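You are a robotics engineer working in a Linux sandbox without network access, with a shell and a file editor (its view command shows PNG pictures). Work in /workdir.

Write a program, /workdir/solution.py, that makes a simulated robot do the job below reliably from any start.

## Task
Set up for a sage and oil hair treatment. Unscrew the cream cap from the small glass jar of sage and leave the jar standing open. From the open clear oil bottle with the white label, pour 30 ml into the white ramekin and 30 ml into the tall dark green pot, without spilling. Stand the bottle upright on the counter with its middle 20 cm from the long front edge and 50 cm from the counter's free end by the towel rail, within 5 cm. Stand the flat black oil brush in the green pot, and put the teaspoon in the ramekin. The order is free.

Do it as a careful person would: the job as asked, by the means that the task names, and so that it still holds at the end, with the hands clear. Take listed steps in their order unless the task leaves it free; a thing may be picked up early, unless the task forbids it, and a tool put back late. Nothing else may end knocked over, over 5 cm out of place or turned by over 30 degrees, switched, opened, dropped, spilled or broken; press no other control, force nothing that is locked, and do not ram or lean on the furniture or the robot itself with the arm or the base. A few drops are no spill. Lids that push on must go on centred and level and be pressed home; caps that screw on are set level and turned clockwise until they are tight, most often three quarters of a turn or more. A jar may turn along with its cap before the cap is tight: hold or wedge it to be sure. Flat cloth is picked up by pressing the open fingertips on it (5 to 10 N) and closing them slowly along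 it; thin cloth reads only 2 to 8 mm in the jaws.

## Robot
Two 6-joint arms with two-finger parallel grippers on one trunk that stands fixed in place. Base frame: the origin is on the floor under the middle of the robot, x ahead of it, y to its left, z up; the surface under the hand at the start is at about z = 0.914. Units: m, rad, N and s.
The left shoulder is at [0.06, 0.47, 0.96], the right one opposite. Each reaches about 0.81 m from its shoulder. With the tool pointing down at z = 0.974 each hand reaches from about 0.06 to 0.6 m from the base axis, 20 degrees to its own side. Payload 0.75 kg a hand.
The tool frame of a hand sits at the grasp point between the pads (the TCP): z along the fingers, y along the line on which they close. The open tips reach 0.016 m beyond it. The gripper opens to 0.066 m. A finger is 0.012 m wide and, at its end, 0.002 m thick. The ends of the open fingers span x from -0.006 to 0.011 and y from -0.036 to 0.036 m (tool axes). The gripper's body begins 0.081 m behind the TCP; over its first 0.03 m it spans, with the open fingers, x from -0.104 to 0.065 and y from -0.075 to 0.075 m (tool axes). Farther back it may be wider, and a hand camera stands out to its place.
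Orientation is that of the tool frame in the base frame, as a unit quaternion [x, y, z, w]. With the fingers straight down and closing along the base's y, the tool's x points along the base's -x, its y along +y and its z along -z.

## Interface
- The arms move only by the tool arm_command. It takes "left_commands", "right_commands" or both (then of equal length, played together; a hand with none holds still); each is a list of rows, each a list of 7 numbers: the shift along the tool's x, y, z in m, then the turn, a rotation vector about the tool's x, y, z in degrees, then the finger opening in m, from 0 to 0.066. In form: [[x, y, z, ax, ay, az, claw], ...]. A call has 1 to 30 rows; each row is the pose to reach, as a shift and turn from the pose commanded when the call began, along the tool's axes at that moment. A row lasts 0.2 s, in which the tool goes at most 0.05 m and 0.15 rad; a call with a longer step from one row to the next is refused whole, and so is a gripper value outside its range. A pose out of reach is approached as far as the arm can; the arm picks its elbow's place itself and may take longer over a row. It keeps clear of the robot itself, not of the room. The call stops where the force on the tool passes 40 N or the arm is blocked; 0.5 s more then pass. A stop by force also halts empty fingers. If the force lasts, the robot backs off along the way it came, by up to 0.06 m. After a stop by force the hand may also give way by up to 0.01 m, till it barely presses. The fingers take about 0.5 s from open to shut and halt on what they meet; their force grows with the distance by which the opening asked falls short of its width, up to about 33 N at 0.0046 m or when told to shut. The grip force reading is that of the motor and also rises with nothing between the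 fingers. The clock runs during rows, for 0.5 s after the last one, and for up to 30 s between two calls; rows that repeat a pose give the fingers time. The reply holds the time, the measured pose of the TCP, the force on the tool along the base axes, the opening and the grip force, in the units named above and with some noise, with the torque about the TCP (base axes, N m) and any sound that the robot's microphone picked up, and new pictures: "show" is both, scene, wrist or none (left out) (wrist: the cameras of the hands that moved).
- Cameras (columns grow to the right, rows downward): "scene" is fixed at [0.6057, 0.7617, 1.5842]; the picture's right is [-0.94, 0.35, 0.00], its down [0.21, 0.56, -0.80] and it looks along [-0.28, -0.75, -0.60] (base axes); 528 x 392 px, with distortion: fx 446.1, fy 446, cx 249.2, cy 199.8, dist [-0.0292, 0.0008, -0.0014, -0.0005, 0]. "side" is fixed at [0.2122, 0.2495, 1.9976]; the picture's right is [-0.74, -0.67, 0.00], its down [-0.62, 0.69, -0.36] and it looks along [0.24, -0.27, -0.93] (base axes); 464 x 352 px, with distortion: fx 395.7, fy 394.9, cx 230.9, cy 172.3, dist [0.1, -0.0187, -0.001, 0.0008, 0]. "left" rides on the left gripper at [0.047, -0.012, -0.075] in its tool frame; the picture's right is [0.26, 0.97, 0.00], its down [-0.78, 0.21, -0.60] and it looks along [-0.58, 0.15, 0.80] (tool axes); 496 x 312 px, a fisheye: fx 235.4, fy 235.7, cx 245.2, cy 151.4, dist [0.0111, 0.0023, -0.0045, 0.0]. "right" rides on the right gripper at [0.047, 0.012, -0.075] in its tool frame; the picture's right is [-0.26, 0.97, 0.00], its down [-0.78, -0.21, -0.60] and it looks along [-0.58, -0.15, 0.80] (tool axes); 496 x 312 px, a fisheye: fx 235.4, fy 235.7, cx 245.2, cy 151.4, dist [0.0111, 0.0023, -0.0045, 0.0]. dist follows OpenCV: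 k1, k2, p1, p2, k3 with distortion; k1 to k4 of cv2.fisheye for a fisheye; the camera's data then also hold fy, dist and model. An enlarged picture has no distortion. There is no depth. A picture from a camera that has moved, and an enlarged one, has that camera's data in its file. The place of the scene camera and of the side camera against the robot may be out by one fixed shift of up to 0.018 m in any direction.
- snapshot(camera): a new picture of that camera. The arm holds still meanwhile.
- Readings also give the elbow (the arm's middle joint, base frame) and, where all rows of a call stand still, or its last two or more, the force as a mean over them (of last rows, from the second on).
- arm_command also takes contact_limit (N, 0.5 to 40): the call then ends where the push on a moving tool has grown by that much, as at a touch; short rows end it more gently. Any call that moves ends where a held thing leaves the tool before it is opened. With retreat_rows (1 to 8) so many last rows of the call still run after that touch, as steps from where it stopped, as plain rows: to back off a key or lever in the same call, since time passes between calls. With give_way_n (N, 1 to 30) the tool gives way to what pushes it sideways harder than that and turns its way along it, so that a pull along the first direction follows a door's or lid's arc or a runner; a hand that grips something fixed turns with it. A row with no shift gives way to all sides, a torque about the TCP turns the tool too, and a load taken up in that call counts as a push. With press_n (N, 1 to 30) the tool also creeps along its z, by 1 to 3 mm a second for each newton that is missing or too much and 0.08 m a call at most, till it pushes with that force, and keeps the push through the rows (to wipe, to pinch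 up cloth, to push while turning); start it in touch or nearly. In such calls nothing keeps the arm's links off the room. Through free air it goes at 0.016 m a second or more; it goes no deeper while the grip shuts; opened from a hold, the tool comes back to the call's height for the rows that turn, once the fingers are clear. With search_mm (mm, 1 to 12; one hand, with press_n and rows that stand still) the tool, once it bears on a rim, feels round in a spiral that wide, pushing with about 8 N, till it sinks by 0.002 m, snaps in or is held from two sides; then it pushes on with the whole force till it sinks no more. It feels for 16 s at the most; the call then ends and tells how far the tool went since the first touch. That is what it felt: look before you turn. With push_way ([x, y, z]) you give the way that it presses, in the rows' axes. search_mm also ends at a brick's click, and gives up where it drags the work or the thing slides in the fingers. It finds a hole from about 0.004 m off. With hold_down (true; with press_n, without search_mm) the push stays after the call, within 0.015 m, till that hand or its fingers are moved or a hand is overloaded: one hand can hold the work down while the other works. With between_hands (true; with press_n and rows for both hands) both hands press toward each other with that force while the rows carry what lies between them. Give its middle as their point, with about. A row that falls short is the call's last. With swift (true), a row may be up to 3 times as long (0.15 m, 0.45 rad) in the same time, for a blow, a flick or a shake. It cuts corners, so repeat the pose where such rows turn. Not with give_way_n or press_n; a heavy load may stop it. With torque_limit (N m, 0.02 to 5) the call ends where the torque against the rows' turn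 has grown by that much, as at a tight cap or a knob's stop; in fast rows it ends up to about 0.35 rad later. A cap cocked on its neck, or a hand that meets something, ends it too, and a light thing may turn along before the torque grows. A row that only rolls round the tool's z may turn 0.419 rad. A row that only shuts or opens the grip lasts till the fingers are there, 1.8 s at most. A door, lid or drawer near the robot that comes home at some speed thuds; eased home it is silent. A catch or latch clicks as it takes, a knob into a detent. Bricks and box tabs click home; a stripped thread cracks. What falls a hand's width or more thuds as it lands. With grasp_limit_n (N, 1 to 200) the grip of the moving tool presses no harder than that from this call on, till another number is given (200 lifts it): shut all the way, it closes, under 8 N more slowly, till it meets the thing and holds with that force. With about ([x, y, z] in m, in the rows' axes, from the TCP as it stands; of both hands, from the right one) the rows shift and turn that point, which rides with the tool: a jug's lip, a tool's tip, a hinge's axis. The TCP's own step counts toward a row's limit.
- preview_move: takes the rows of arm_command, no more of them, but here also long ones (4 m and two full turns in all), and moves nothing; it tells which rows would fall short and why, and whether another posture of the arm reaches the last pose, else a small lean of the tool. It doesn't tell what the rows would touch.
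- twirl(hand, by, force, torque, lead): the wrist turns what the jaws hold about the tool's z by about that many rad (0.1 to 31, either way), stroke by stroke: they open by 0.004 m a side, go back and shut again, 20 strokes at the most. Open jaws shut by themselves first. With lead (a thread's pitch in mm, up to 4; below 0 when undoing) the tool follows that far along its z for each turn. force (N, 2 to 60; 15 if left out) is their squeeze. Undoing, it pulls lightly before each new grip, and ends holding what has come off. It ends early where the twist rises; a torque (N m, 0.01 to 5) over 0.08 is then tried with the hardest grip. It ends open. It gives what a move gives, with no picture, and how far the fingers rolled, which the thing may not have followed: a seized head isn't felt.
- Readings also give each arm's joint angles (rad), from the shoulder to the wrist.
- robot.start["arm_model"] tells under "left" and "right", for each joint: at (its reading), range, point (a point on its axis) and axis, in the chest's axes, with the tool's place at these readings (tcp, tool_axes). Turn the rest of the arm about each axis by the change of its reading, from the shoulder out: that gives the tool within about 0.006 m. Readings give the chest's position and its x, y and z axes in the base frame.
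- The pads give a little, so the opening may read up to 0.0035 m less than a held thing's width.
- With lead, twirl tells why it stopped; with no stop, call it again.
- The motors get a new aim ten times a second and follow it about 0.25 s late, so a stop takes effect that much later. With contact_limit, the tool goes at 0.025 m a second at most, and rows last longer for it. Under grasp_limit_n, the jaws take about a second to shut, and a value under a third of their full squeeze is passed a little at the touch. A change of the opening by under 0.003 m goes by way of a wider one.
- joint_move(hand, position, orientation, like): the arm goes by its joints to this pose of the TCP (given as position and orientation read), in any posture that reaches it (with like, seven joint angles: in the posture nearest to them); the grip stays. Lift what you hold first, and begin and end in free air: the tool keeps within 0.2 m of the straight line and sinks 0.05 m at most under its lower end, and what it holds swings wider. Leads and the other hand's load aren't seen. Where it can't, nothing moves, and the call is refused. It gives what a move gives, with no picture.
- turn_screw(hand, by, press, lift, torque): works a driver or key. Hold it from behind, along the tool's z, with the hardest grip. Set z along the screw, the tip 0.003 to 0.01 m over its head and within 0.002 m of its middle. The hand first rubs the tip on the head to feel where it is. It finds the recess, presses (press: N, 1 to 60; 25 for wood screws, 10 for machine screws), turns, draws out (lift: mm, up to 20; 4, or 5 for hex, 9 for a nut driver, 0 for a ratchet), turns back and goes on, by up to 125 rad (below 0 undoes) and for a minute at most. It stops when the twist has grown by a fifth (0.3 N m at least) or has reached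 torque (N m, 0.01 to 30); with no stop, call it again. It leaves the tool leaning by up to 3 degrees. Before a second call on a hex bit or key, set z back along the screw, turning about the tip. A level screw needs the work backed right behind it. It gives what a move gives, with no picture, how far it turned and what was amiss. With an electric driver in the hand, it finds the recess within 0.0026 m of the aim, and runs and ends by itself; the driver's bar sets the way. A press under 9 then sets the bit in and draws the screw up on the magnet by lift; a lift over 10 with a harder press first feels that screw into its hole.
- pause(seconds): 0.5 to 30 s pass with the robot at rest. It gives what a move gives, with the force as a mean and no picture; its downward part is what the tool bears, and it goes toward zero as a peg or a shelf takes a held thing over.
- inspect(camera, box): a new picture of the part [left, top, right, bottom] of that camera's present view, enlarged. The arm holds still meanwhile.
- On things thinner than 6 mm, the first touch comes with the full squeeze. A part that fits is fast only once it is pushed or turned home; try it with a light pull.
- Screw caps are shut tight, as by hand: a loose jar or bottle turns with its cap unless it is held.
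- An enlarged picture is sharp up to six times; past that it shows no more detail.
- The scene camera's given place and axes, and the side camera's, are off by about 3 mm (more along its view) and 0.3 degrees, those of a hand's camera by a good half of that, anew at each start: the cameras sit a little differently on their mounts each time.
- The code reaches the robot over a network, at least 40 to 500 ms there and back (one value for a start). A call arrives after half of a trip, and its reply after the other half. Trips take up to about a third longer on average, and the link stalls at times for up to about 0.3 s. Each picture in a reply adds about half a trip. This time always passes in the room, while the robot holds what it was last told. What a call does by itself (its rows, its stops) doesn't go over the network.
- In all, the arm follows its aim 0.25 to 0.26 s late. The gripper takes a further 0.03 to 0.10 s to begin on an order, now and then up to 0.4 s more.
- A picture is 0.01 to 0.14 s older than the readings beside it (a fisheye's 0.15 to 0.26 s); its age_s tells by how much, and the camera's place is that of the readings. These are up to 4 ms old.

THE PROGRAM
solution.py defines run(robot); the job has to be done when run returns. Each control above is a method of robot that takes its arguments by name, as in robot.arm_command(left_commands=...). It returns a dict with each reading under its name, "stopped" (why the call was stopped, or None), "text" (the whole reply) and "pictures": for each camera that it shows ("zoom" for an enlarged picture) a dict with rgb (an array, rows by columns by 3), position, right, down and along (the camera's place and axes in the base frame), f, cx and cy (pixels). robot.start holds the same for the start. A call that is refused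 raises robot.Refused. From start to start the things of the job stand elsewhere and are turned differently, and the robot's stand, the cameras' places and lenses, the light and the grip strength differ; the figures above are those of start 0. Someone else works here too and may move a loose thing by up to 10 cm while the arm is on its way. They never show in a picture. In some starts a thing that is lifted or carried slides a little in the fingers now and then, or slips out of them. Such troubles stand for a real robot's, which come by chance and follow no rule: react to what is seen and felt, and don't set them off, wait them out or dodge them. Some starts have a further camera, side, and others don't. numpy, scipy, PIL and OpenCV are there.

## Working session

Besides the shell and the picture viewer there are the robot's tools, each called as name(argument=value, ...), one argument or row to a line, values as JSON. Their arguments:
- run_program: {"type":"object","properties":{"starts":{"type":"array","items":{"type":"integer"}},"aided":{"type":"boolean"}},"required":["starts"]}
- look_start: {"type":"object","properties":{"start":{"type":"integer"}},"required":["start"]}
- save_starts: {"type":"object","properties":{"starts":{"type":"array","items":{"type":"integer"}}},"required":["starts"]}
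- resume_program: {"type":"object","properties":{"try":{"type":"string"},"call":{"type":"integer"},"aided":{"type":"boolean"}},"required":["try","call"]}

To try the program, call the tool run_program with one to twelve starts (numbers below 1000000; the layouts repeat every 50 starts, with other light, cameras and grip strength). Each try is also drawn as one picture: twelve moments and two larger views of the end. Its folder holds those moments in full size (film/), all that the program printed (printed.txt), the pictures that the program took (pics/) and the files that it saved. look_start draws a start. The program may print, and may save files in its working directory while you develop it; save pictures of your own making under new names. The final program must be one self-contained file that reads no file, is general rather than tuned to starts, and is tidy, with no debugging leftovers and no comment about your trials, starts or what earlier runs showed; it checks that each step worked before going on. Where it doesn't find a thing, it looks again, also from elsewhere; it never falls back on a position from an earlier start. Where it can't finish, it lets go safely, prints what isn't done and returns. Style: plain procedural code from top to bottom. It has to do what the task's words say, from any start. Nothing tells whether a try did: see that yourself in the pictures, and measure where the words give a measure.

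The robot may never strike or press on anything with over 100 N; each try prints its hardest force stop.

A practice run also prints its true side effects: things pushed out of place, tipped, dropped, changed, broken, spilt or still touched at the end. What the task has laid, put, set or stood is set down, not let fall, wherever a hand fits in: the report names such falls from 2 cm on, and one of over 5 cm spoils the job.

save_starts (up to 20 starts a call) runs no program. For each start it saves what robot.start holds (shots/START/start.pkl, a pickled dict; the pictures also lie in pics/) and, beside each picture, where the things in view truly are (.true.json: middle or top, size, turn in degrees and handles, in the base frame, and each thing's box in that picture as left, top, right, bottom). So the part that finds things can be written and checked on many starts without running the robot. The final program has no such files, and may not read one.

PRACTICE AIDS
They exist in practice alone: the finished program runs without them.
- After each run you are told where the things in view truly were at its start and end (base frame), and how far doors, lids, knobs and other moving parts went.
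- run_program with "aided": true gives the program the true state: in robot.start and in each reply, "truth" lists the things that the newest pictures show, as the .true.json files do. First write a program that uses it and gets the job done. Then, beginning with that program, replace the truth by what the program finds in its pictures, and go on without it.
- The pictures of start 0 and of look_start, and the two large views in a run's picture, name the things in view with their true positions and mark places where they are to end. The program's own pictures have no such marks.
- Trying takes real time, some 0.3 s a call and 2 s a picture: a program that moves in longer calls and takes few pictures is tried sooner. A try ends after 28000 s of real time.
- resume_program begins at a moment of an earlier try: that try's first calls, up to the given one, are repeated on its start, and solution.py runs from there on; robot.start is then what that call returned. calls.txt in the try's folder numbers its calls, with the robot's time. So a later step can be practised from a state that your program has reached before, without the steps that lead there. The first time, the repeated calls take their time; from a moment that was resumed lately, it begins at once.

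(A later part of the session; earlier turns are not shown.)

```bash
cd /workdir && wc -l src/*.py dev/*.py
```

```text
   297 src/a_geom.py
   152 src/b_move.py
   236 src/c_see.py
   304 src/d_find.py
   131 src/e_oil.py
   187 src/f_look.py
   511 src/g_task.py
    18 dev/a1.py
    27 dev/a2.py
    27 dev/a3.py
    22 dev/a4.py
    95 dev/base.py
    43 dev/common.py
    97 dev/dbg.py
    20 dev/e1.py
    20 dev/e2.py
    46 dev/e3.py
     9 dev/ed.py
    14 dev/exp_pour.py
     7 dev/exp_survey.py
    35 dev/fake.py
    27 dev/flow.py
    54 dev/lib.py
    71 dev/loc.py
     8 dev/m.py
    17 dev/mont.py
    57 dev/plan.py
    19 dev/t_find.py
    13 dev/tab.py
  2564 total
```

```bash
cd /workdir && cat src/a_geom.py src/b_move.py
```

```text
"""Sets up a sage and oil hair treatment with two arms."""
from types import SimpleNamespace

import cv2
import numpy as np
from scipy.optimize import least_squares
from scipy.sparse.csgraph import dijkstra
from scipy.spatial.transform import Rotation

S = SimpleNamespace()
HANDS = ("right", "left")
OTHER = {"right": "left", "left": "right"}
COUNTER = 0.914
OPEN = 0.066
UP = np.array([0.0, 0.0, 1.0])


class GiveUp(Exception):
    """A step cannot be finished."""


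# ---------------------------------------------------------------- geometry

def spin(axis, angle):
    """Poses that turn by the given angles about the x (0), y (1) or z (2) axis."""
    angle = np.asarray(angle, float)
    out = np.zeros(angle.shape + (4, 4))
    i, j = (axis + 1) % 3, (axis + 2) % 3
    out[..., axis, axis] = out[..., 3, 3] = 1
    out[..., i, i] = out[..., j, j] = np.cos(angle)
    out[..., j, i] = np.sin(angle)
    out[..., i, j] = -np.sin(angle)
    return out


def shift(x, y=None, z=None):
    vector = np.asarray(x, float) if y is None else np.stack(np.broadcast_arrays(x, y, z), -1)
    out = np.zeros(vector.shape[:-1] + (4, 4)) + np.eye(4)
    out[..., :3, 3] = vector
    return out


def twist(vector):
    """The pose with this shift (first three numbers) and rotation vector (last three)."""
    out = shift(vector[:3])
    out[:3, :3] = Rotation.from_rotvec(vector[3:]).as_matrix()
    return out


def untwist(pose):
    return np.r_[pose[:3, 3], Rotation.from_matrix(pose[:3, :3]).as_rotvec()]


def apply(pose, points):
    return np.asarray(points) @ np.swapaxes(pose[..., :3, :3], -1, -2) + pose[..., None, :3, 3]


def combos(*values):
    return [v.ravel() for v in np.meshgrid(*values, indexing="ij")]


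def wrap(angle):
    return (angle + np.pi) % (2 * np.pi) - np.pi


inv = np.linalg.inv
norm = np.linalg.norm
rad = np.radians
LEVEL_TOOL = spin(1, np.pi / 2)


def aim(yaw, pitch, roll=0.0):
    """Tool orientation: heading, pitch below the horizon and roll about the fingers."""
    return spin(2, yaw) @ spin(1, pitch) @ spin(0, roll) @ LEVEL_TOOL


# ---------------------------------------------------------------- arm model

SHOULDER = {"left": np.array([0.06, 0.47, 0.96]), "right": np.array([0.06, -0.47, 0.96])}
JOINT_SIGN = {"left": np.array([-1, 1, 1, -1, 1, -1]), "right": np.ones(6)}
UPPER_ARM, FOREARM, HAND_LENGTH = (0.0596, 0.0, 0.3), 0.3, 0.1997
LOWEST = np.array([-3.05, -1.81, 0.04, -3.05, -1.83, -3.05])
HIGHEST = np.array([3.05, 1.22, 3.10, 3.05, 2.19, 3.05])
READY = rad([0, -35, 100, 0, 100, 0])


def links(origin, q):
    """Poses of the elbow, the wrist and the tool at the joint angles q."""
    q = np.asarray(q)
    elbow = shift(origin) @ spin(2, q[..., 0]) @ spin(1, q[..., 1]) @ shift(UPPER_ARM)
    wrist = elbow @ spin(1, q[..., 2] - np.pi / 2) @ shift(FOREARM, 0, 0) @ spin(0, q[..., 3])
    tool = wrist @ spin(1, q[..., 4]) @ spin(0, q[..., 5]) @ shift(HAND_LENGTH, 0, 0) @ LEVEL_TOOL
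    return elbow, wrist, tool


def solve_links(origin, pose):
    """Both wrist postures (first axis) that give the tool poses; NaN where out of reach."""
    w = pose[..., :3, 3] - HAND_LENGTH * pose[..., :3, 2] - origin
    a, b, d = norm(UPPER_ARM), FOREARM, norm(w, axis=-1)
    with np.errstate(invalid="ignore"):
        rise = np.arctan2(w[..., 2], norm(w[..., :2], axis=-1)) + np.arccos((a * a + d * d - b * b) / (2 * a * d))
        dip = np.pi - np.arccos((a * a + b * b - d * d) / (2 * a * b)) - rise
    q1 = np.arctan2(w[..., 1], w[..., 0])
    q2 = np.pi / 2 - rise - np.arctan2(UPPER_ARM[0], UPPER_ARM[2])
    rest = spin(1, -dip) @ spin(2, -q1) @ pose @ LEVEL_TOOL.T
    bend = np.arccos(np.clip(rest[..., 0, 0], -1, 1))
    return np.stack([np.stack([q1, q2, dip - q2 + np.pi / 2, np.arctan2(s * rest[..., 1, 0], -s * rest[..., 2, 0]),
                               s * bend, np.arctan2(s * rest[..., 0, 1], s * rest[..., 0, 2])], -1) for s in (1, -1)])


def joints(hand):
    return np.array(S.reply[hand + "_joint angles"])[[0, 1, 3, 4, 5, 6]] * JOINT_SIGN[hand]


def read_pose(hand):
    pose = shift(S.reply[hand + "_position"])
    pose[:3, :3] = Rotation.from_quat(S.reply[hand + "_orientation"]).as_matrix()
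    return pose


def true_links(hand, q):
    """Where the links truly are at the readings q, by the calibration."""
    error = S.error[hand]
    return links(SHOULDER[hand] + error[6:], q + error[:6])


def tool_pose(hand, q=None):
    return true_links(hand, joints(hand) if q is None else q)[2]


def postures(hand, pose):
    """The readings, for both wrist postures, at which the tool truly has these poses."""
    error = S.error[hand]
    return solve_links(SHOULDER[hand] + error[6:], pose) - error[:6]


def nearest(options, like):
    return options[np.nan_to_num(np.abs(options - like).sum(-1), nan=99).argmin()]


def within_limits(q, margin=rad(5)):
    return ((q > LOWEST + margin) & (q < HIGHEST - margin)).all(-1) & (q[..., 2] > rad(20) + margin)


def strain(q):
    """How awkward postures are: stretched, close to a joint's end or with a straight wrist."""
    near_end = np.maximum(0, 1 - np.minimum(q - LOWEST, HIGHEST - q) / rad(25))
    stretched = np.maximum(0, (rad(50) - q[..., 2]) / rad(20))
    straight = np.maximum(0, 1 - np.abs(q[..., 4]) / rad(22))
    cost = (near_end ** 2).sum(-1) + stretched ** 2 + 2 * straight ** 2 + 0.2 * np.maximum(0, np.abs(q[..., 3]) - 1.6)
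    return np.where(within_limits(q), cost, np.inf)


# ---------------------------------------------------------------- room to move

BODY_BALLS = np.array([(x, y, -0.088, 0.019) for x in (-0.007, 0.007) for y in np.linspace(-0.062, 0.062, 6)]
                      + [(0.052, y, -0.082, 0.014) for y in (-0.012, 0.012)]
                      + [(x, y, z, 0.017) for x, z in ((-0.098, -0.11), (-0.075, -0.123)) for y in (-0.009, 0.009)]
                      + [(0.005, 0, -0.11, 0.028), (-0.025, 0, -0.115, 0.026), (-0.05, 0, -0.125, 0.018),
                         (0, 0, -0.16, 0.038), (0, 0, -0.2, 0.038)])
FOREARM_BALLS = np.array([(-d, 0, 0.005, 0.042) for d in (0.05, 0.1, 0.16, 0.23, 0.3)])


def finger_balls(gap):
    """Balls (x, y, z, radius in the tool frame) that cover the fingers."""
    stations = ((0.014, 0.002, 0.0, 0.002), (0.002, 0.005, 0.001, 0.004), (-0.012, 0.008, 0.002, 0.007),
                (-0.03, 0.013, 0.003, 0.011), (-0.05, 0.019, 0.005, 0.013), (-0.068, 0.009, 0.005, 0.013))
    return np.array([(0.001 + x, side * (gap / 2 + inner + radius), z, radius) for side in (-1, 1)
                     for z, half_width, inner, radius in stations for x in (-half_width, half_width)])


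def arm_balls(hand, q, gap, load=None):
    """Centres and radii of the balls that cover the forearm, the hand and its load (name, pose in the tool)."""
    _, wrist, tool = true_links(hand, q)
    balls = np.vstack([BODY_BALLS, finger_balls(gap)] + ([placed_balls(*load)] if load else []))
    centres = np.concatenate([apply(wrist, FOREARM_BALLS[:, :3]), apply(tool, balls[:, :3])], -2)
    return centres, np.r_[FOREARM_BALLS[:, 3], balls[:, 3]]


def room_clearance(centres, radii, touch=(), first_toucher=0):
    """The least distance of the balls from the counter, the things on it and the clutter at its back.

    The balls from `first_toucher` on may touch what is named in `touch`.
    """
    x, y, z = np.moveaxis(centres - COUNTER * UP, -1, 0)
    excused = 1.0 * (np.arange(len(radii)) >= first_toucher)
    free = np.minimum(np.minimum(S.edge + 0.43 - x, np.maximum(S.edge + 0.31 - x, z - 0.04)), z + 0.04)
    free = np.minimum(free, np.maximum(z, np.maximum(S.edge - x, y - S.end)) + excused * ("counter" in touch))
    for name in S.place:
        for px, py, radius, top in posts(name):
            side, over = np.hypot(x - px, y - py) - radius, z - top
            distance = np.hypot(np.maximum(side, 0), np.maximum(over, 0)) + np.minimum(np.maximum(side, over), 0)
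            free = np.minimum(free, distance + excused * (name in touch))
    return (free - radii).min(-1)


def clearance(hand, q, gap, load=None, touch=()):
    """The room round the arm at the readings q. Its fingers and its load may touch what is named in `touch`."""
    centres, radii = arm_balls(hand, q, gap, load)
    free = room_clearance(centres, radii, touch, len(FOREARM_BALLS) + len(BODY_BALLS))
    if "other arm" not in touch:
        others, other_radii = arm_balls(OTHER[hand], joints(OTHER[hand]), OPEN)
        for other, radius in zip(others[::3], other_radii[::3]):
            free = np.minimum(free, (norm(centres - other, axis=-1) - radii).min(-1) - radius - 0.015)
    return free


def rate_postures(hand, poses, gap, load=None, touch=()):
    """The cost of each option, which is a run of tool poses, in both wrist postures, and the readings for them."""
    q = postures(hand, poses)
    cost = strain(q).max(-1) + 4 * np.maximum(0, np.abs(np.diff(q, axis=-2)).max((-1, -2)) - 0.6)
    cost += 0.05 * np.abs(q[..., 0, :] - joints(hand)).sum(-1)
    usable = cost < 10
    room = clearance(hand, q[usable], gap, load, touch).min(-1)
    cost[usable] += np.where(room > 0.002, (np.maximum(0, 0.025 - room) / 0.01) ** 2, np.inf)
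    cost[~usable] = np.inf
    return cost, q


def cheaper(cost, q):
    return cost.min(0), np.where((cost[0] <= cost[1])[:, None, None], q[0], q[1])


def rate(*arguments):
    return cheaper(*rate_postures(*arguments))


def between(qa, qb, step=0.04):
    """Postures from qa to qb. While the wrist passes through straight, the other joints rest."""
    corners = [qa, qb]
    if qa[4] * qb[4] < 0:
        middle = qa + (qb - qa) * qa[4] / (qa[4] - qb[4])
        corners[1:1] = [middle + np.eye(6)[4] * np.clip(q[4], -0.25, 0.25) for q in (qa, qb)]
    return np.vstack([np.linspace(a, b, int(np.abs(b - a) @ [1, 1, 1, 0.5, 0.5, 0.3] / step) + 2)
                      for a, b in zip(corners, corners[1:])])


def find_route(hand, start, goal, gap, load=None, margin=0.025):
    """Joint waypoints from start to goal that keep clear of the room and keep a round load nearly upright."""
    upright = load[1][:3, 2] if load and load[0] in ROUND else None
    ends = np.array([start, goal])
    end_poses = tool_pose(hand, ends)
    end_room = clearance(hand, ends, gap, load)

    def fits(q):
        poses = tool_pose(hand, q)
        away = norm(poses[:, None, :3, 3] - end_poses[:, :3, 3], axis=-1)
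        need = np.minimum(margin, (end_room - 0.003 + 0.15 * away).min(-1))
        good = (clearance(hand, q, gap, load) > need) & (q[:, 2] > min(rad(32), ends[:, 2].min()) - 0.01)
        if upright is not None:
            good &= poses[:, 2, :3] @ upright > min(np.cos(rad(30)), (end_poses[:, 2, :3] @ upright).min() - 0.05)
        return good

    if fits(between(start, goal)).all():
        return [goal]
    random = np.random.default_rng(0)
    for count, spread in ((150, 0.04), (300, 0.07), (600, 0.1)):
        mix = np.clip(random.uniform(-0.3, 1.3, (count, 1)), 0, 1)
        poses = tool_pose(hand, start + (mix if upright is None else mix.round()) * (goal - start))
        places = end_poses[0, :3, 3] + mix * (end_poses[1, :3, 3] - end_poses[0, :3, 3])
        places += random.normal(0, spread, (count, 3)) * [1, 1, 0] + random.uniform(0, 3 * spread, (count, 1)) * UP
        poses = spin(2, random.normal(0, 8 * spread, count)) @ poses @ spin(1, random.normal(0, 0.15, count))
        poses[:, :3, 3] = places
        nodes = postures(hand, poses).reshape(-1, 6)
        nodes = nodes[within_limits(nodes) & (np.abs(nodes[:, 4]) > 0.25)]
        nodes = np.vstack([ends, nodes[fits(nodes)]])
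        cost = norm((nodes[:, None] - nodes) * [1, 1, 1, 0.4, 0.5, 0.25], axis=-1) + 0.08
        checked = set()
        for _ in range(3 * count):
            lengths, before = dijkstra(cost, indices=0, return_predecessors=True)
            if np.isinf(lengths[1]):
                break
            route = [1]
            while route[0]:
                route.insert(0, before[route[0]])
            for a, b in zip(route, route[1:]):
                if (a, b) not in checked and not fits(between(nodes[a], nodes[b])).all():
                    cost[a, b] = cost[b, a] = np.inf
                    break
                checked.add((a, b))
            else:
                return list(nodes[route[1:]])
    return None


def straight(hand, q, pose, step=0.006):
    """Joint waypoints that take the tool from the readings q along a straight line to the pose."""
    first = tool_pose(hand, q)
    change = untwist(inv(first) @ pose)
    count = int(max(norm(change[:3]) / step, norm(change[3:]) / (8 * step))) + 1
    path = []
    for k in range(1, count + 1):
        q = nearest(postures(hand, first @ twist(change * k / count)), q)
        if not within_limits(q, 0):
            raise GiveUp("a straight move is out of reach")
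        path.append(q)
    return path


# ---------------------------------------------------------------- moving

DEAD_BAND = rad([0.1, 0.8, 0.45, 0.05, 0.15, 0.1])


def call(control, **arguments):
    reply = getattr(S.robot, control)(**arguments)
    if "left_position" in reply:
        S.reply = reply
    return reply


def sag(q):
    """How far the joints rest from their command under the arm's own weight."""
    elbow, wrist, _ = links(np.zeros(3), q)
    reach = norm(elbow[:2, 3]) * np.sign(q[1] + 0.2) + 0.9 * norm(wrist[:2, 3])
    return rad([0, 1.9 * reach, 0.1, 0, 0.4 * np.cos(q[1] + q[2] + q[4] - np.pi / 2), 0])


def restart_command(hand):
    """The robot has made the measured pose its commanded one."""
    S.command[hand] = joints(hand)
    S.pull[hand] = np.clip(sag(joints(hand)) / DEAD_BAND, -1, 1)


def send(hand, commands, claw, **options):
    """Sends joint commands as tool rows. Tells whether they all ran as asked."""
    S.claw[hand] = claw
    poses = [links(SHOULDER[hand], S.command[hand])[2]]
    rows = []
    for command in commands:
        last = rows[-1] if rows else S.command[hand]
        change = untwist(inv(poses[-1]) @ links(SHOULDER[hand], command)[2])
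        for part in np.linspace(last, command, int(max(norm(change[:3]) / 0.042, norm(change[3:]) / 0.125)) + 2)[1:]:
            rows.append(part)
            poses.append(links(SHOULDER[hand], part)[2])
    for first in range(0, len(rows), 30):
        steps = [untwist(inv(poses[first]) @ pose) for pose in poses[first + 1:first + 31]]
        for last, step in zip(steps, steps[1:]):
            if last[3:] @ step[3:] < -1:
                step[3:] *= 1 - 2 * np.pi / norm(step[3:])
        table = [[*map(float, step[:3]), *map(float, np.degrees(step[3:])), float(claw)] for step in steps]
        reply = call("arm_command", **{hand + "_commands": table}, **options)
        if reply["stopped"] or "out of reach" in reply["text"]:
            restart_command(hand)
            return False
        S.command[hand] = rows[first + len(steps) - 1]
    return True


def follow(hand, path, claw=None, **options):
    """Leads the joints through the readings in path, making up for their sag and friction."""
    here = joints(hand)
    lead = S.command[hand] - here + sag(here) - S.pull[hand] * DEAD_BAND
    commands = []
    for q in [here] * (len(path) > 1) + list(path):
        step = (path[0] if q is here else q) - here
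        S.pull[hand] = np.where(np.abs(step) > rad(0.03), np.sign(step), S.pull[hand])
        commands.append(q + lead - sag(q) + S.pull[hand] * DEAD_BAND)
        here = q
    return send(hand, commands, S.claw[hand] if claw is None else claw, **options)


def settle(hand, goal, tolerance=0.0012, rounds=6):
    """Corrects the joints until the tool is where the readings `goal` put it."""
    for _ in range(rounds):
        here = joints(hand)
        miss = untwist(inv(tool_pose(hand, goal)) @ tool_pose(hand))
        if norm(miss[:3]) < tolerance and norm(miss[3:]) < 6 * tolerance:
            return True
        wanted = np.where(np.abs(goal - here) > tolerance * np.array([1, 1, 1.3, 2.5, 2.5, 2.5]), goal, here)
        follow(hand, [wanted])
        stuck = (wanted != here) & (np.abs(joints(hand) - here) < 0.3 * np.abs(wanted - here))
        S.pull[hand] = S.pull[hand] * np.where(stuck, 0.7, 1)
    return norm(untwist(inv(tool_pose(hand, goal)) @ tool_pose(hand))[:3]) < 4 * tolerance


def paced(hand, start, route, speed):
    """The route as one posture per row, at about this tool speed and eased at its ends."""
    fine = np.vstack([between(a, b, 0.01) for a, b in zip([start] + route, route)])
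    poses = tool_pose(hand, fine)
    turns = norm(np.diff(poses[:, :3, :3], axis=0), axis=(1, 2)) / np.sqrt(2)
    effort = np.maximum.reduce([norm(np.diff(poses[:, :3, 3], axis=0), axis=1), 0.3 * turns,
                                0.2 * np.abs(np.diff(fine, axis=0)).max(1)])
    along = np.r_[0, np.cumsum(effort + 1e-9)]
    count = int(along[-1] / (0.2 * speed)) + 3
    pace = np.minimum(np.minimum(np.arange(1, count + 1), np.arange(count, 0, -1)), 3)
    marks = along[-1] * np.cumsum(pace) / pace.sum()
    return list(np.stack([np.interp(marks, along, column) for column in fine.T], -1))


def travel(hand, goal, claw=None, tolerance=0.004):
    """Takes the arm through free space to the readings `goal`."""
    gap = S.reply[hand + "_finger_gap"] if claw is None else claw
    load = S.held.get(hand)
    for attempt in range(4):
        route = find_route(hand, joints(hand), goal, gap, load)
        if route is None:
            raise GiveUp(f"the {hand} arm finds no free way")
        done = follow(hand, paced(hand, joints(hand), route, (0.13 if load else 0.18) / (1 + attempt)), claw)
        check_grip(hand)
        if done:
            settle(hand, goal, tolerance)
            if np.abs(joints(hand) - goal).max() < rad(6):
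                return
    raise GiveUp(f"the {hand} arm is held up")


def glide(hand, pose, step=0.008, tolerance=0.0015, rounds=6):
    """Moves the tool in a straight line to the pose."""
    for _ in range(3):
        path = straight(hand, joints(hand), pose, step)
        done = follow(hand, path)
        check_grip(hand)
        if done:
            return settle(hand, path[-1], tolerance, rounds)
    return False


def approach(hand, pose, way=UP, slack=0.0):
    """Moves straight to the pose. Where the hand is held back along `way`, it takes the pressure off again."""
    glide(hand, pose, step=0.004, rounds=0)
    short = way @ (tool_pose(hand) - pose)[:3, 3]
    if short > slack:
        glide(hand, shift(short * way) @ tool_pose(hand), rounds=0)


def roll_to(hand, angle, speed=35):
    """Turns the last joint alone to this reading, at so many degrees a second."""
    for _ in range(3):
        here = joints(hand)
        steps = np.linspace(0, angle - here[5], int(abs(angle - here[5]) / rad(speed) / 0.2) + 2)[1:]
        done = follow(hand, list(here + np.outer(steps, np.eye(6)[5])))
        check_grip(hand)
        if done:
            return


def fingers(hand, claw):
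    for _ in range(3):
        if send(hand, [S.command[hand]] * 2, claw):
            break
    return S.reply[hand + "_finger_gap"]


def check_grip(hand):
    if hand in S.held and S.reply[hand + "_finger_gap"] < 0.35 * WIDTH[S.held[hand][0]]:
        name, grip = S.held.pop(hand)
        S.lost[name] = tool_pose(hand) @ grip
        raise GiveUp(f"the {name} slipped out of the fingers")
```

```bash
cd /workdir && cat src/c_see.py
```

```text
# ---------------------------------------------------------------- cameras and the map of the counter

MAP_CORNER, MAP_SIZE, MAP_STEP = np.array([0.15, -0.8]), (720, 1360), 0.001


def camera_pose(picture):
    pose = shift(picture["position"])
    axes = np.stack([picture["right"], picture["down"], picture["along"]], 1)
    pose[:3, :3] = Rotation.from_matrix(axes).as_matrix()
    return pose


def project(picture, points):
    """Pixels of points in the picture, which holds its camera's true pose under "pose"."""
    local = (np.asarray(points) - picture["pose"][:3, 3]) @ picture["pose"][:3, :3]
    x, y, z = local[..., 0], local[..., 1], local[..., 2]
    k = picture.get("dist")
    if picture.get("model") == "fisheye":
        off_axis = np.hypot(x, y) + 1e-12
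        angle = np.minimum(np.arctan2(off_axis, z), 1.6)
        scale = angle * np.polyval([k[3], k[2], k[1], k[0], 1], angle ** 2) / off_axis
        x, y = x * scale, y * scale
    else:
        x, y = x / np.maximum(z, 1e-3), y / np.maximum(z, 1e-3)
        if k is not None:
            r2 = np.minimum(x * x + y * y, 1.5)
            gain = 1 + r2 * (k[0] + r2 * (k[1] + r2 * k[4]))
            x, y = (x * gain + 2 * k[2] * x * y + k[3] * (r2 + 2 * x * x),
                    y * gain + 2 * k[3] * x * y + k[2] * (r2 + 2 * y * y))
    return np.stack([picture["cx"] + picture["f"] * x, picture["cy"] + picture.get("fy", picture["f"]) * y], -1)


def sample(picture, image, points):
    """The image's values at a two-dimensional array of points, and which of the points are in the picture."""
    pixels = project(picture, points).astype(np.float32)
    height, width = image.shape[:2]
    seen = (pixels[..., 0] > 1) & (pixels[..., 0] < width - 2) & (pixels[..., 1] > 1) & (pixels[..., 1] < height - 2)
    return cv2.remap(image, pixels, None, cv2.INTER_LINEAR), seen


def pixel_size(picture, points):
    """The length on a level surface that one pixel covers at these points."""
    ray = points - picture["pose"][:3, 3]
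    return (ray ** 2).sum(-1) / picture["f"] / np.maximum(-ray[..., 2], 1e-3)


def blur(image, sigma):
    return cv2.GaussianBlur(image, (0, 0), sigma)


def shrink(mask, size):
    return cv2.erode(mask.astype(np.uint8), np.ones((size, size))) > 0


def bare_wood(picture):
    return shrink((picture["colours"][..., SOLID] < 0.5) & (open_view(picture, None) > 0.5), 5)


def grain(values, mask):
    """The fine pattern of the values inside the mask, with even contrast."""
    mask = mask.astype(np.float32)

    def mean(image, sigma):
        return blur(image * mask, sigma) / (blur(mask, sigma) + 1e-4)

    detail = (mean(values, 1.2) - mean(values, 4.8)) * mask
    return detail / np.sqrt(mean(detail ** 2, 9.6) + 0.03 ** 2)


def map_grid(cell):
    x, y = [MAP_CORNER[i] + MAP_STEP * (np.arange(MAP_SIZE[i] // cell) * cell + (cell - 1) / 2) for i in (0, 1)]
    return np.stack([*np.meshgrid(x, y, indexing="ij"), np.full((len(x), len(y)), COUNTER)], -1)


def build_map(pictures):
    """A view of the counter from straight above; its wood grain is what the hand cameras find their place by."""
    grid = map_grid(1)
    total, weight = np.zeros(MAP_SIZE, np.float32), np.zeros(MAP_SIZE, np.float32)
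    for picture in pictures:
        image, seen = sample(picture, np.dstack([np.log(picture["rgb"][..., 1] + np.float32(10)), bare_wood(picture)]), grid)
        values, seen = image[..., 0], seen & (image[..., 1] > 0.9)
        shared = seen & (weight > 0)
        if shared.sum() > 2000:
            values = values + np.median(total[shared] / weight[shared] - values[shared])
        inside = np.minimum(cv2.distanceTransform(seen.astype(np.uint8), cv2.DIST_L2, 3) / 20, 1)
        trust = (inside * (MAP_STEP / pixel_size(picture, grid)) ** 4).astype(np.float32)
        total += values * trust
        weight += trust
    wood = (weight > 0) & (grid[..., 0] > S.edge + 0.008) & (grid[..., 1] < S.end - 0.005)
    S.map = {}
    for cell in (4, 2, 1):
        values, mask = [cv2.resize(image, None, fx=1 / cell, fy=1 / cell, interpolation=cv2.INTER_AREA)
                        for image in (total / (weight + 1e-12), wood.astype(np.float32))]
        S.map[cell] = (grain(values, mask > 0.9), mask > 0.9, map_grid(cell))


def register(picture, search=False):
    """Moves the picture's pose until its wood grain lies on the map's. Gives the match and its area in square cm."""
    source = np.dstack([np.log(picture["rgb"][..., 1] + np.float32(10)), bare_wood(picture)])
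    height = picture["pose"][2, 3] - COUNTER
    sources = {cell: blur(source, max(0.3, 0.3 * cell * MAP_STEP * picture["f"] / height)) for cell in S.map}

    def view(pose, cell, window):
        posed, grid = dict(picture, pose=pose), S.map[cell][2][window]
        image, seen = sample(posed, sources[cell], grid)
        mask = seen & (image[..., 1] > 0.9) & (pixel_size(posed, grid) < 0.0025 + 0.0012 * cell)
        return grain(np.ascontiguousarray(image[..., 0]), mask), mask, grid

    pose = picture["pose"]
    rows, columns = np.nonzero(view(pose, 4, np.s_[:, :])[1])
    if len(rows) < 200:
        return 0.0, 0.0
    top, left = max(rows.min() - 5, 0), max(columns.min() - 5, 0)
    bottom, right = min(rows.max() + 6, MAP_SIZE[0] // 4), min(columns.max() + 6, MAP_SIZE[1] // 4)
    windows = {cell: np.s_[top * 4 // cell:bottom * 4 // cell, left * 4 // cell:right * 4 // cell] for cell in S.map}
    reach = 14 if search else 5
    around = np.pad(S.map[4][0], reach)[top:bottom + 2 * reach, left:right + 2 * reach]
    trials = []
    for turn in zip(*combos(*[rad([-7, -3.5, 0, 3.5, 7] if search else [0])] * 3)):
        trial = shift(pose[:3, 3]) @ twist(np.r_[0, 0, 0, turn]) @ shift(-pose[:3, 3]) @ pose
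        pattern = view(trial, 4, windows[4])[0]
        score = cv2.matchTemplate(around, pattern, cv2.TM_CCORR) / (norm(pattern) + 1e-6)
        best = np.array(np.unravel_index(score.argmax(), score.shape))
        trials.append((score.max(), shift(*(best - reach) * 4 * MAP_STEP, 0) @ trial))
    pose = max(trials, key=lambda trial: trial[0])[1]
    for cell, rounds in ((4, 15), (2, 6), (1, 3)):
        wanted, known = S.map[cell][0][windows[cell]], S.map[cell][1][windows[cell]]
        for _ in range(rounds):
            pattern, mask, grid = view(pose, cell, windows[cell])
            mask = shrink(mask & known, 3)
            if mask.sum() < 100:
                return 0.0, 0.0
            slope = np.stack(np.gradient((pattern + wanted) / 2, cell * MAP_STEP), -1)[mask]
            ray = grid[mask] - pose[:3, 3]
            slope = np.c_[slope, -(slope * ray[:, :2]).sum(1) / ray[:, 2]]
            jacobian = np.c_[slope, np.cross(ray, slope)]
            residual = pattern[mask] - wanted[mask]
            weighted = jacobian.T / (1 + (residual / 0.6) ** 2)
            step = np.linalg.solve(weighted @ jacobian + np.diag([100] * 3 + [10] * 3), weighted @ residual)
            pose = shift(pose[:3, 3]) @ twist(step) @ shift(-pose[:3, 3]) @ pose
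            if np.abs(step).max() < 1e-4 * cell:
                break
    picture["pose"] = pose
    return float(np.corrcoef(pattern[mask], wanted[mask])[0, 1]), mask.sum() / 100


def fixed_picture(camera, points=None):
    """A new picture of a fixed camera, enlarged round the points if any are given. None if they are out of view."""
    if points is None:
        picture = call("snapshot", camera=camera)["pictures"][camera]
    else:
        box = box_round(S.fixed[camera], points)
        if box is None:
            return None
        picture = call("inspect", camera=camera, box=box)["pictures"]["zoom"]
    return prepare(dict(picture, camera=camera, pose=S.fixed[camera]["pose"]))


def box_round(picture, points):
    pixels = project(picture, points).reshape(-1, 2)
    size = np.array(picture["rgb"].shape[1::-1])
    low, high = np.maximum(pixels.min(0) - 2, 0), np.minimum(pixels.max(0) + 2, size)
    return [int(v) for v in (*low, *high)] if (high - low > 12).all() else None


# ---------------------------------------------------------------- calibration of the arms

def sighting_miss(error, hand, q, pose):
    """How far (in about one standard deviation) the arm model with these errors is from a pose seen by the camera."""
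    model = links(SHOULDER[hand] + error[6:], q + error[:6])[2]
    turn = Rotation.from_matrix(np.swapaxes(model[..., :3, :3], -1, -2) @ pose[..., :3, :3]).as_rotvec()
    return np.concatenate([(pose[..., :3, 3] - model[..., :3, 3]) / 0.0015, turn / rad(0.4)], -1)


ERROR_SPREAD = np.r_[rad([1.5, 1.0, 1.0, 4.0, 3.0, 3.0]), 0.004, 0.004, 0.004]


def calibrate(hand):
    """Fits the arm's joint offsets to all its sightings; the newest counts most."""
    q, poses, trust = [np.array(column) for column in zip(*S.sightings[hand])]
    trust = trust * np.r_[np.ones(len(q) - 1), 3.0]
    spread = ERROR_SPREAD * np.r_[np.ones(6), np.full(3, 1 if S.map_placed else 4)]

    def misses(error):
        return np.r_[(sighting_miss(error, hand, q, poses) * trust[:, None]).ravel(), error / spread]

    S.error[hand] = least_squares(misses, S.error[hand], x_scale=spread, loss="soft_l1", f_scale=2).x


def hand_picture(hand):
    """A new picture of a hand's camera. Where it shows enough wood, it also improves the arm's calibration."""
    picture = dict(call("snapshot", camera=hand)["pictures"][hand], camera=hand)
    picture["mount"] = mount = inv(read_pose(hand)) @ camera_pose(picture)
    picture["pose"] = expected = tool_pose(hand) @ mount
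    prepare(picture)
    rough = len(S.sightings[hand]) < 4
    for search in (False, True)[not S.sightings[hand]:1 + rough] if expected[2, 2] < -0.2 else ():
        match, area = register(picture, search)
        jump = untwist(inv(expected) @ picture["pose"])
        plausible = rough or (norm(jump[:3]) < 0.015 and norm(jump[3:]) < rad(3))
        if match > 0.7 and area > 60 and plausible:
            S.sightings[hand].append((joints(hand), picture["pose"] @ inv(mount), min(1.0, np.sqrt(area / 400))))
            calibrate(hand)
            if not rough:
                picture["pose"] = tool_pose(hand) @ mount
            return picture
        picture["pose"] = expected
    return picture


def place_map(pictures):
    """Shifts, turns and scales the map, with the cameras and sightings that go with it, into the robot's frame."""
    middle = np.array([0.5, 0.0, COUNTER])

    def moved(x, pose):
        out = spin(2, x[2]) @ shift(-middle) @ pose
        out[..., :3, 3] = out[..., :3, 3] * (1 + x[3]) + middle + [x[0], x[1], 0]
        return out

    data = {hand: [np.array(column) for column in zip(*S.sightings[hand])] for hand in HANDS}
    spread = np.r_[0.012, 0.012, rad(0.4), 0.012, ERROR_SPREAD, ERROR_SPREAD]

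    def misses(x):
        parts = [sighting_miss(error, hand, data[hand][0], moved(x, data[hand][1])) * data[hand][2][:, None]
                 for hand, error in zip(HANDS, x[4:].reshape(2, -1))]
        return np.r_[np.concatenate(parts).ravel(), x / spread]

    x = least_squares(misses, np.zeros(len(spread)), x_scale=spread, loss="soft_l1", f_scale=2).x
    for hand, error in zip(HANDS, x[4:].reshape(2, -1)):
        S.error[hand] = error
        S.sightings[hand] = [(q, moved(x, pose), trust) for q, pose, trust in S.sightings[hand]]
    for picture in pictures:
        picture["pose"] = moved(x, picture["pose"])
    S.map_placed = True
```

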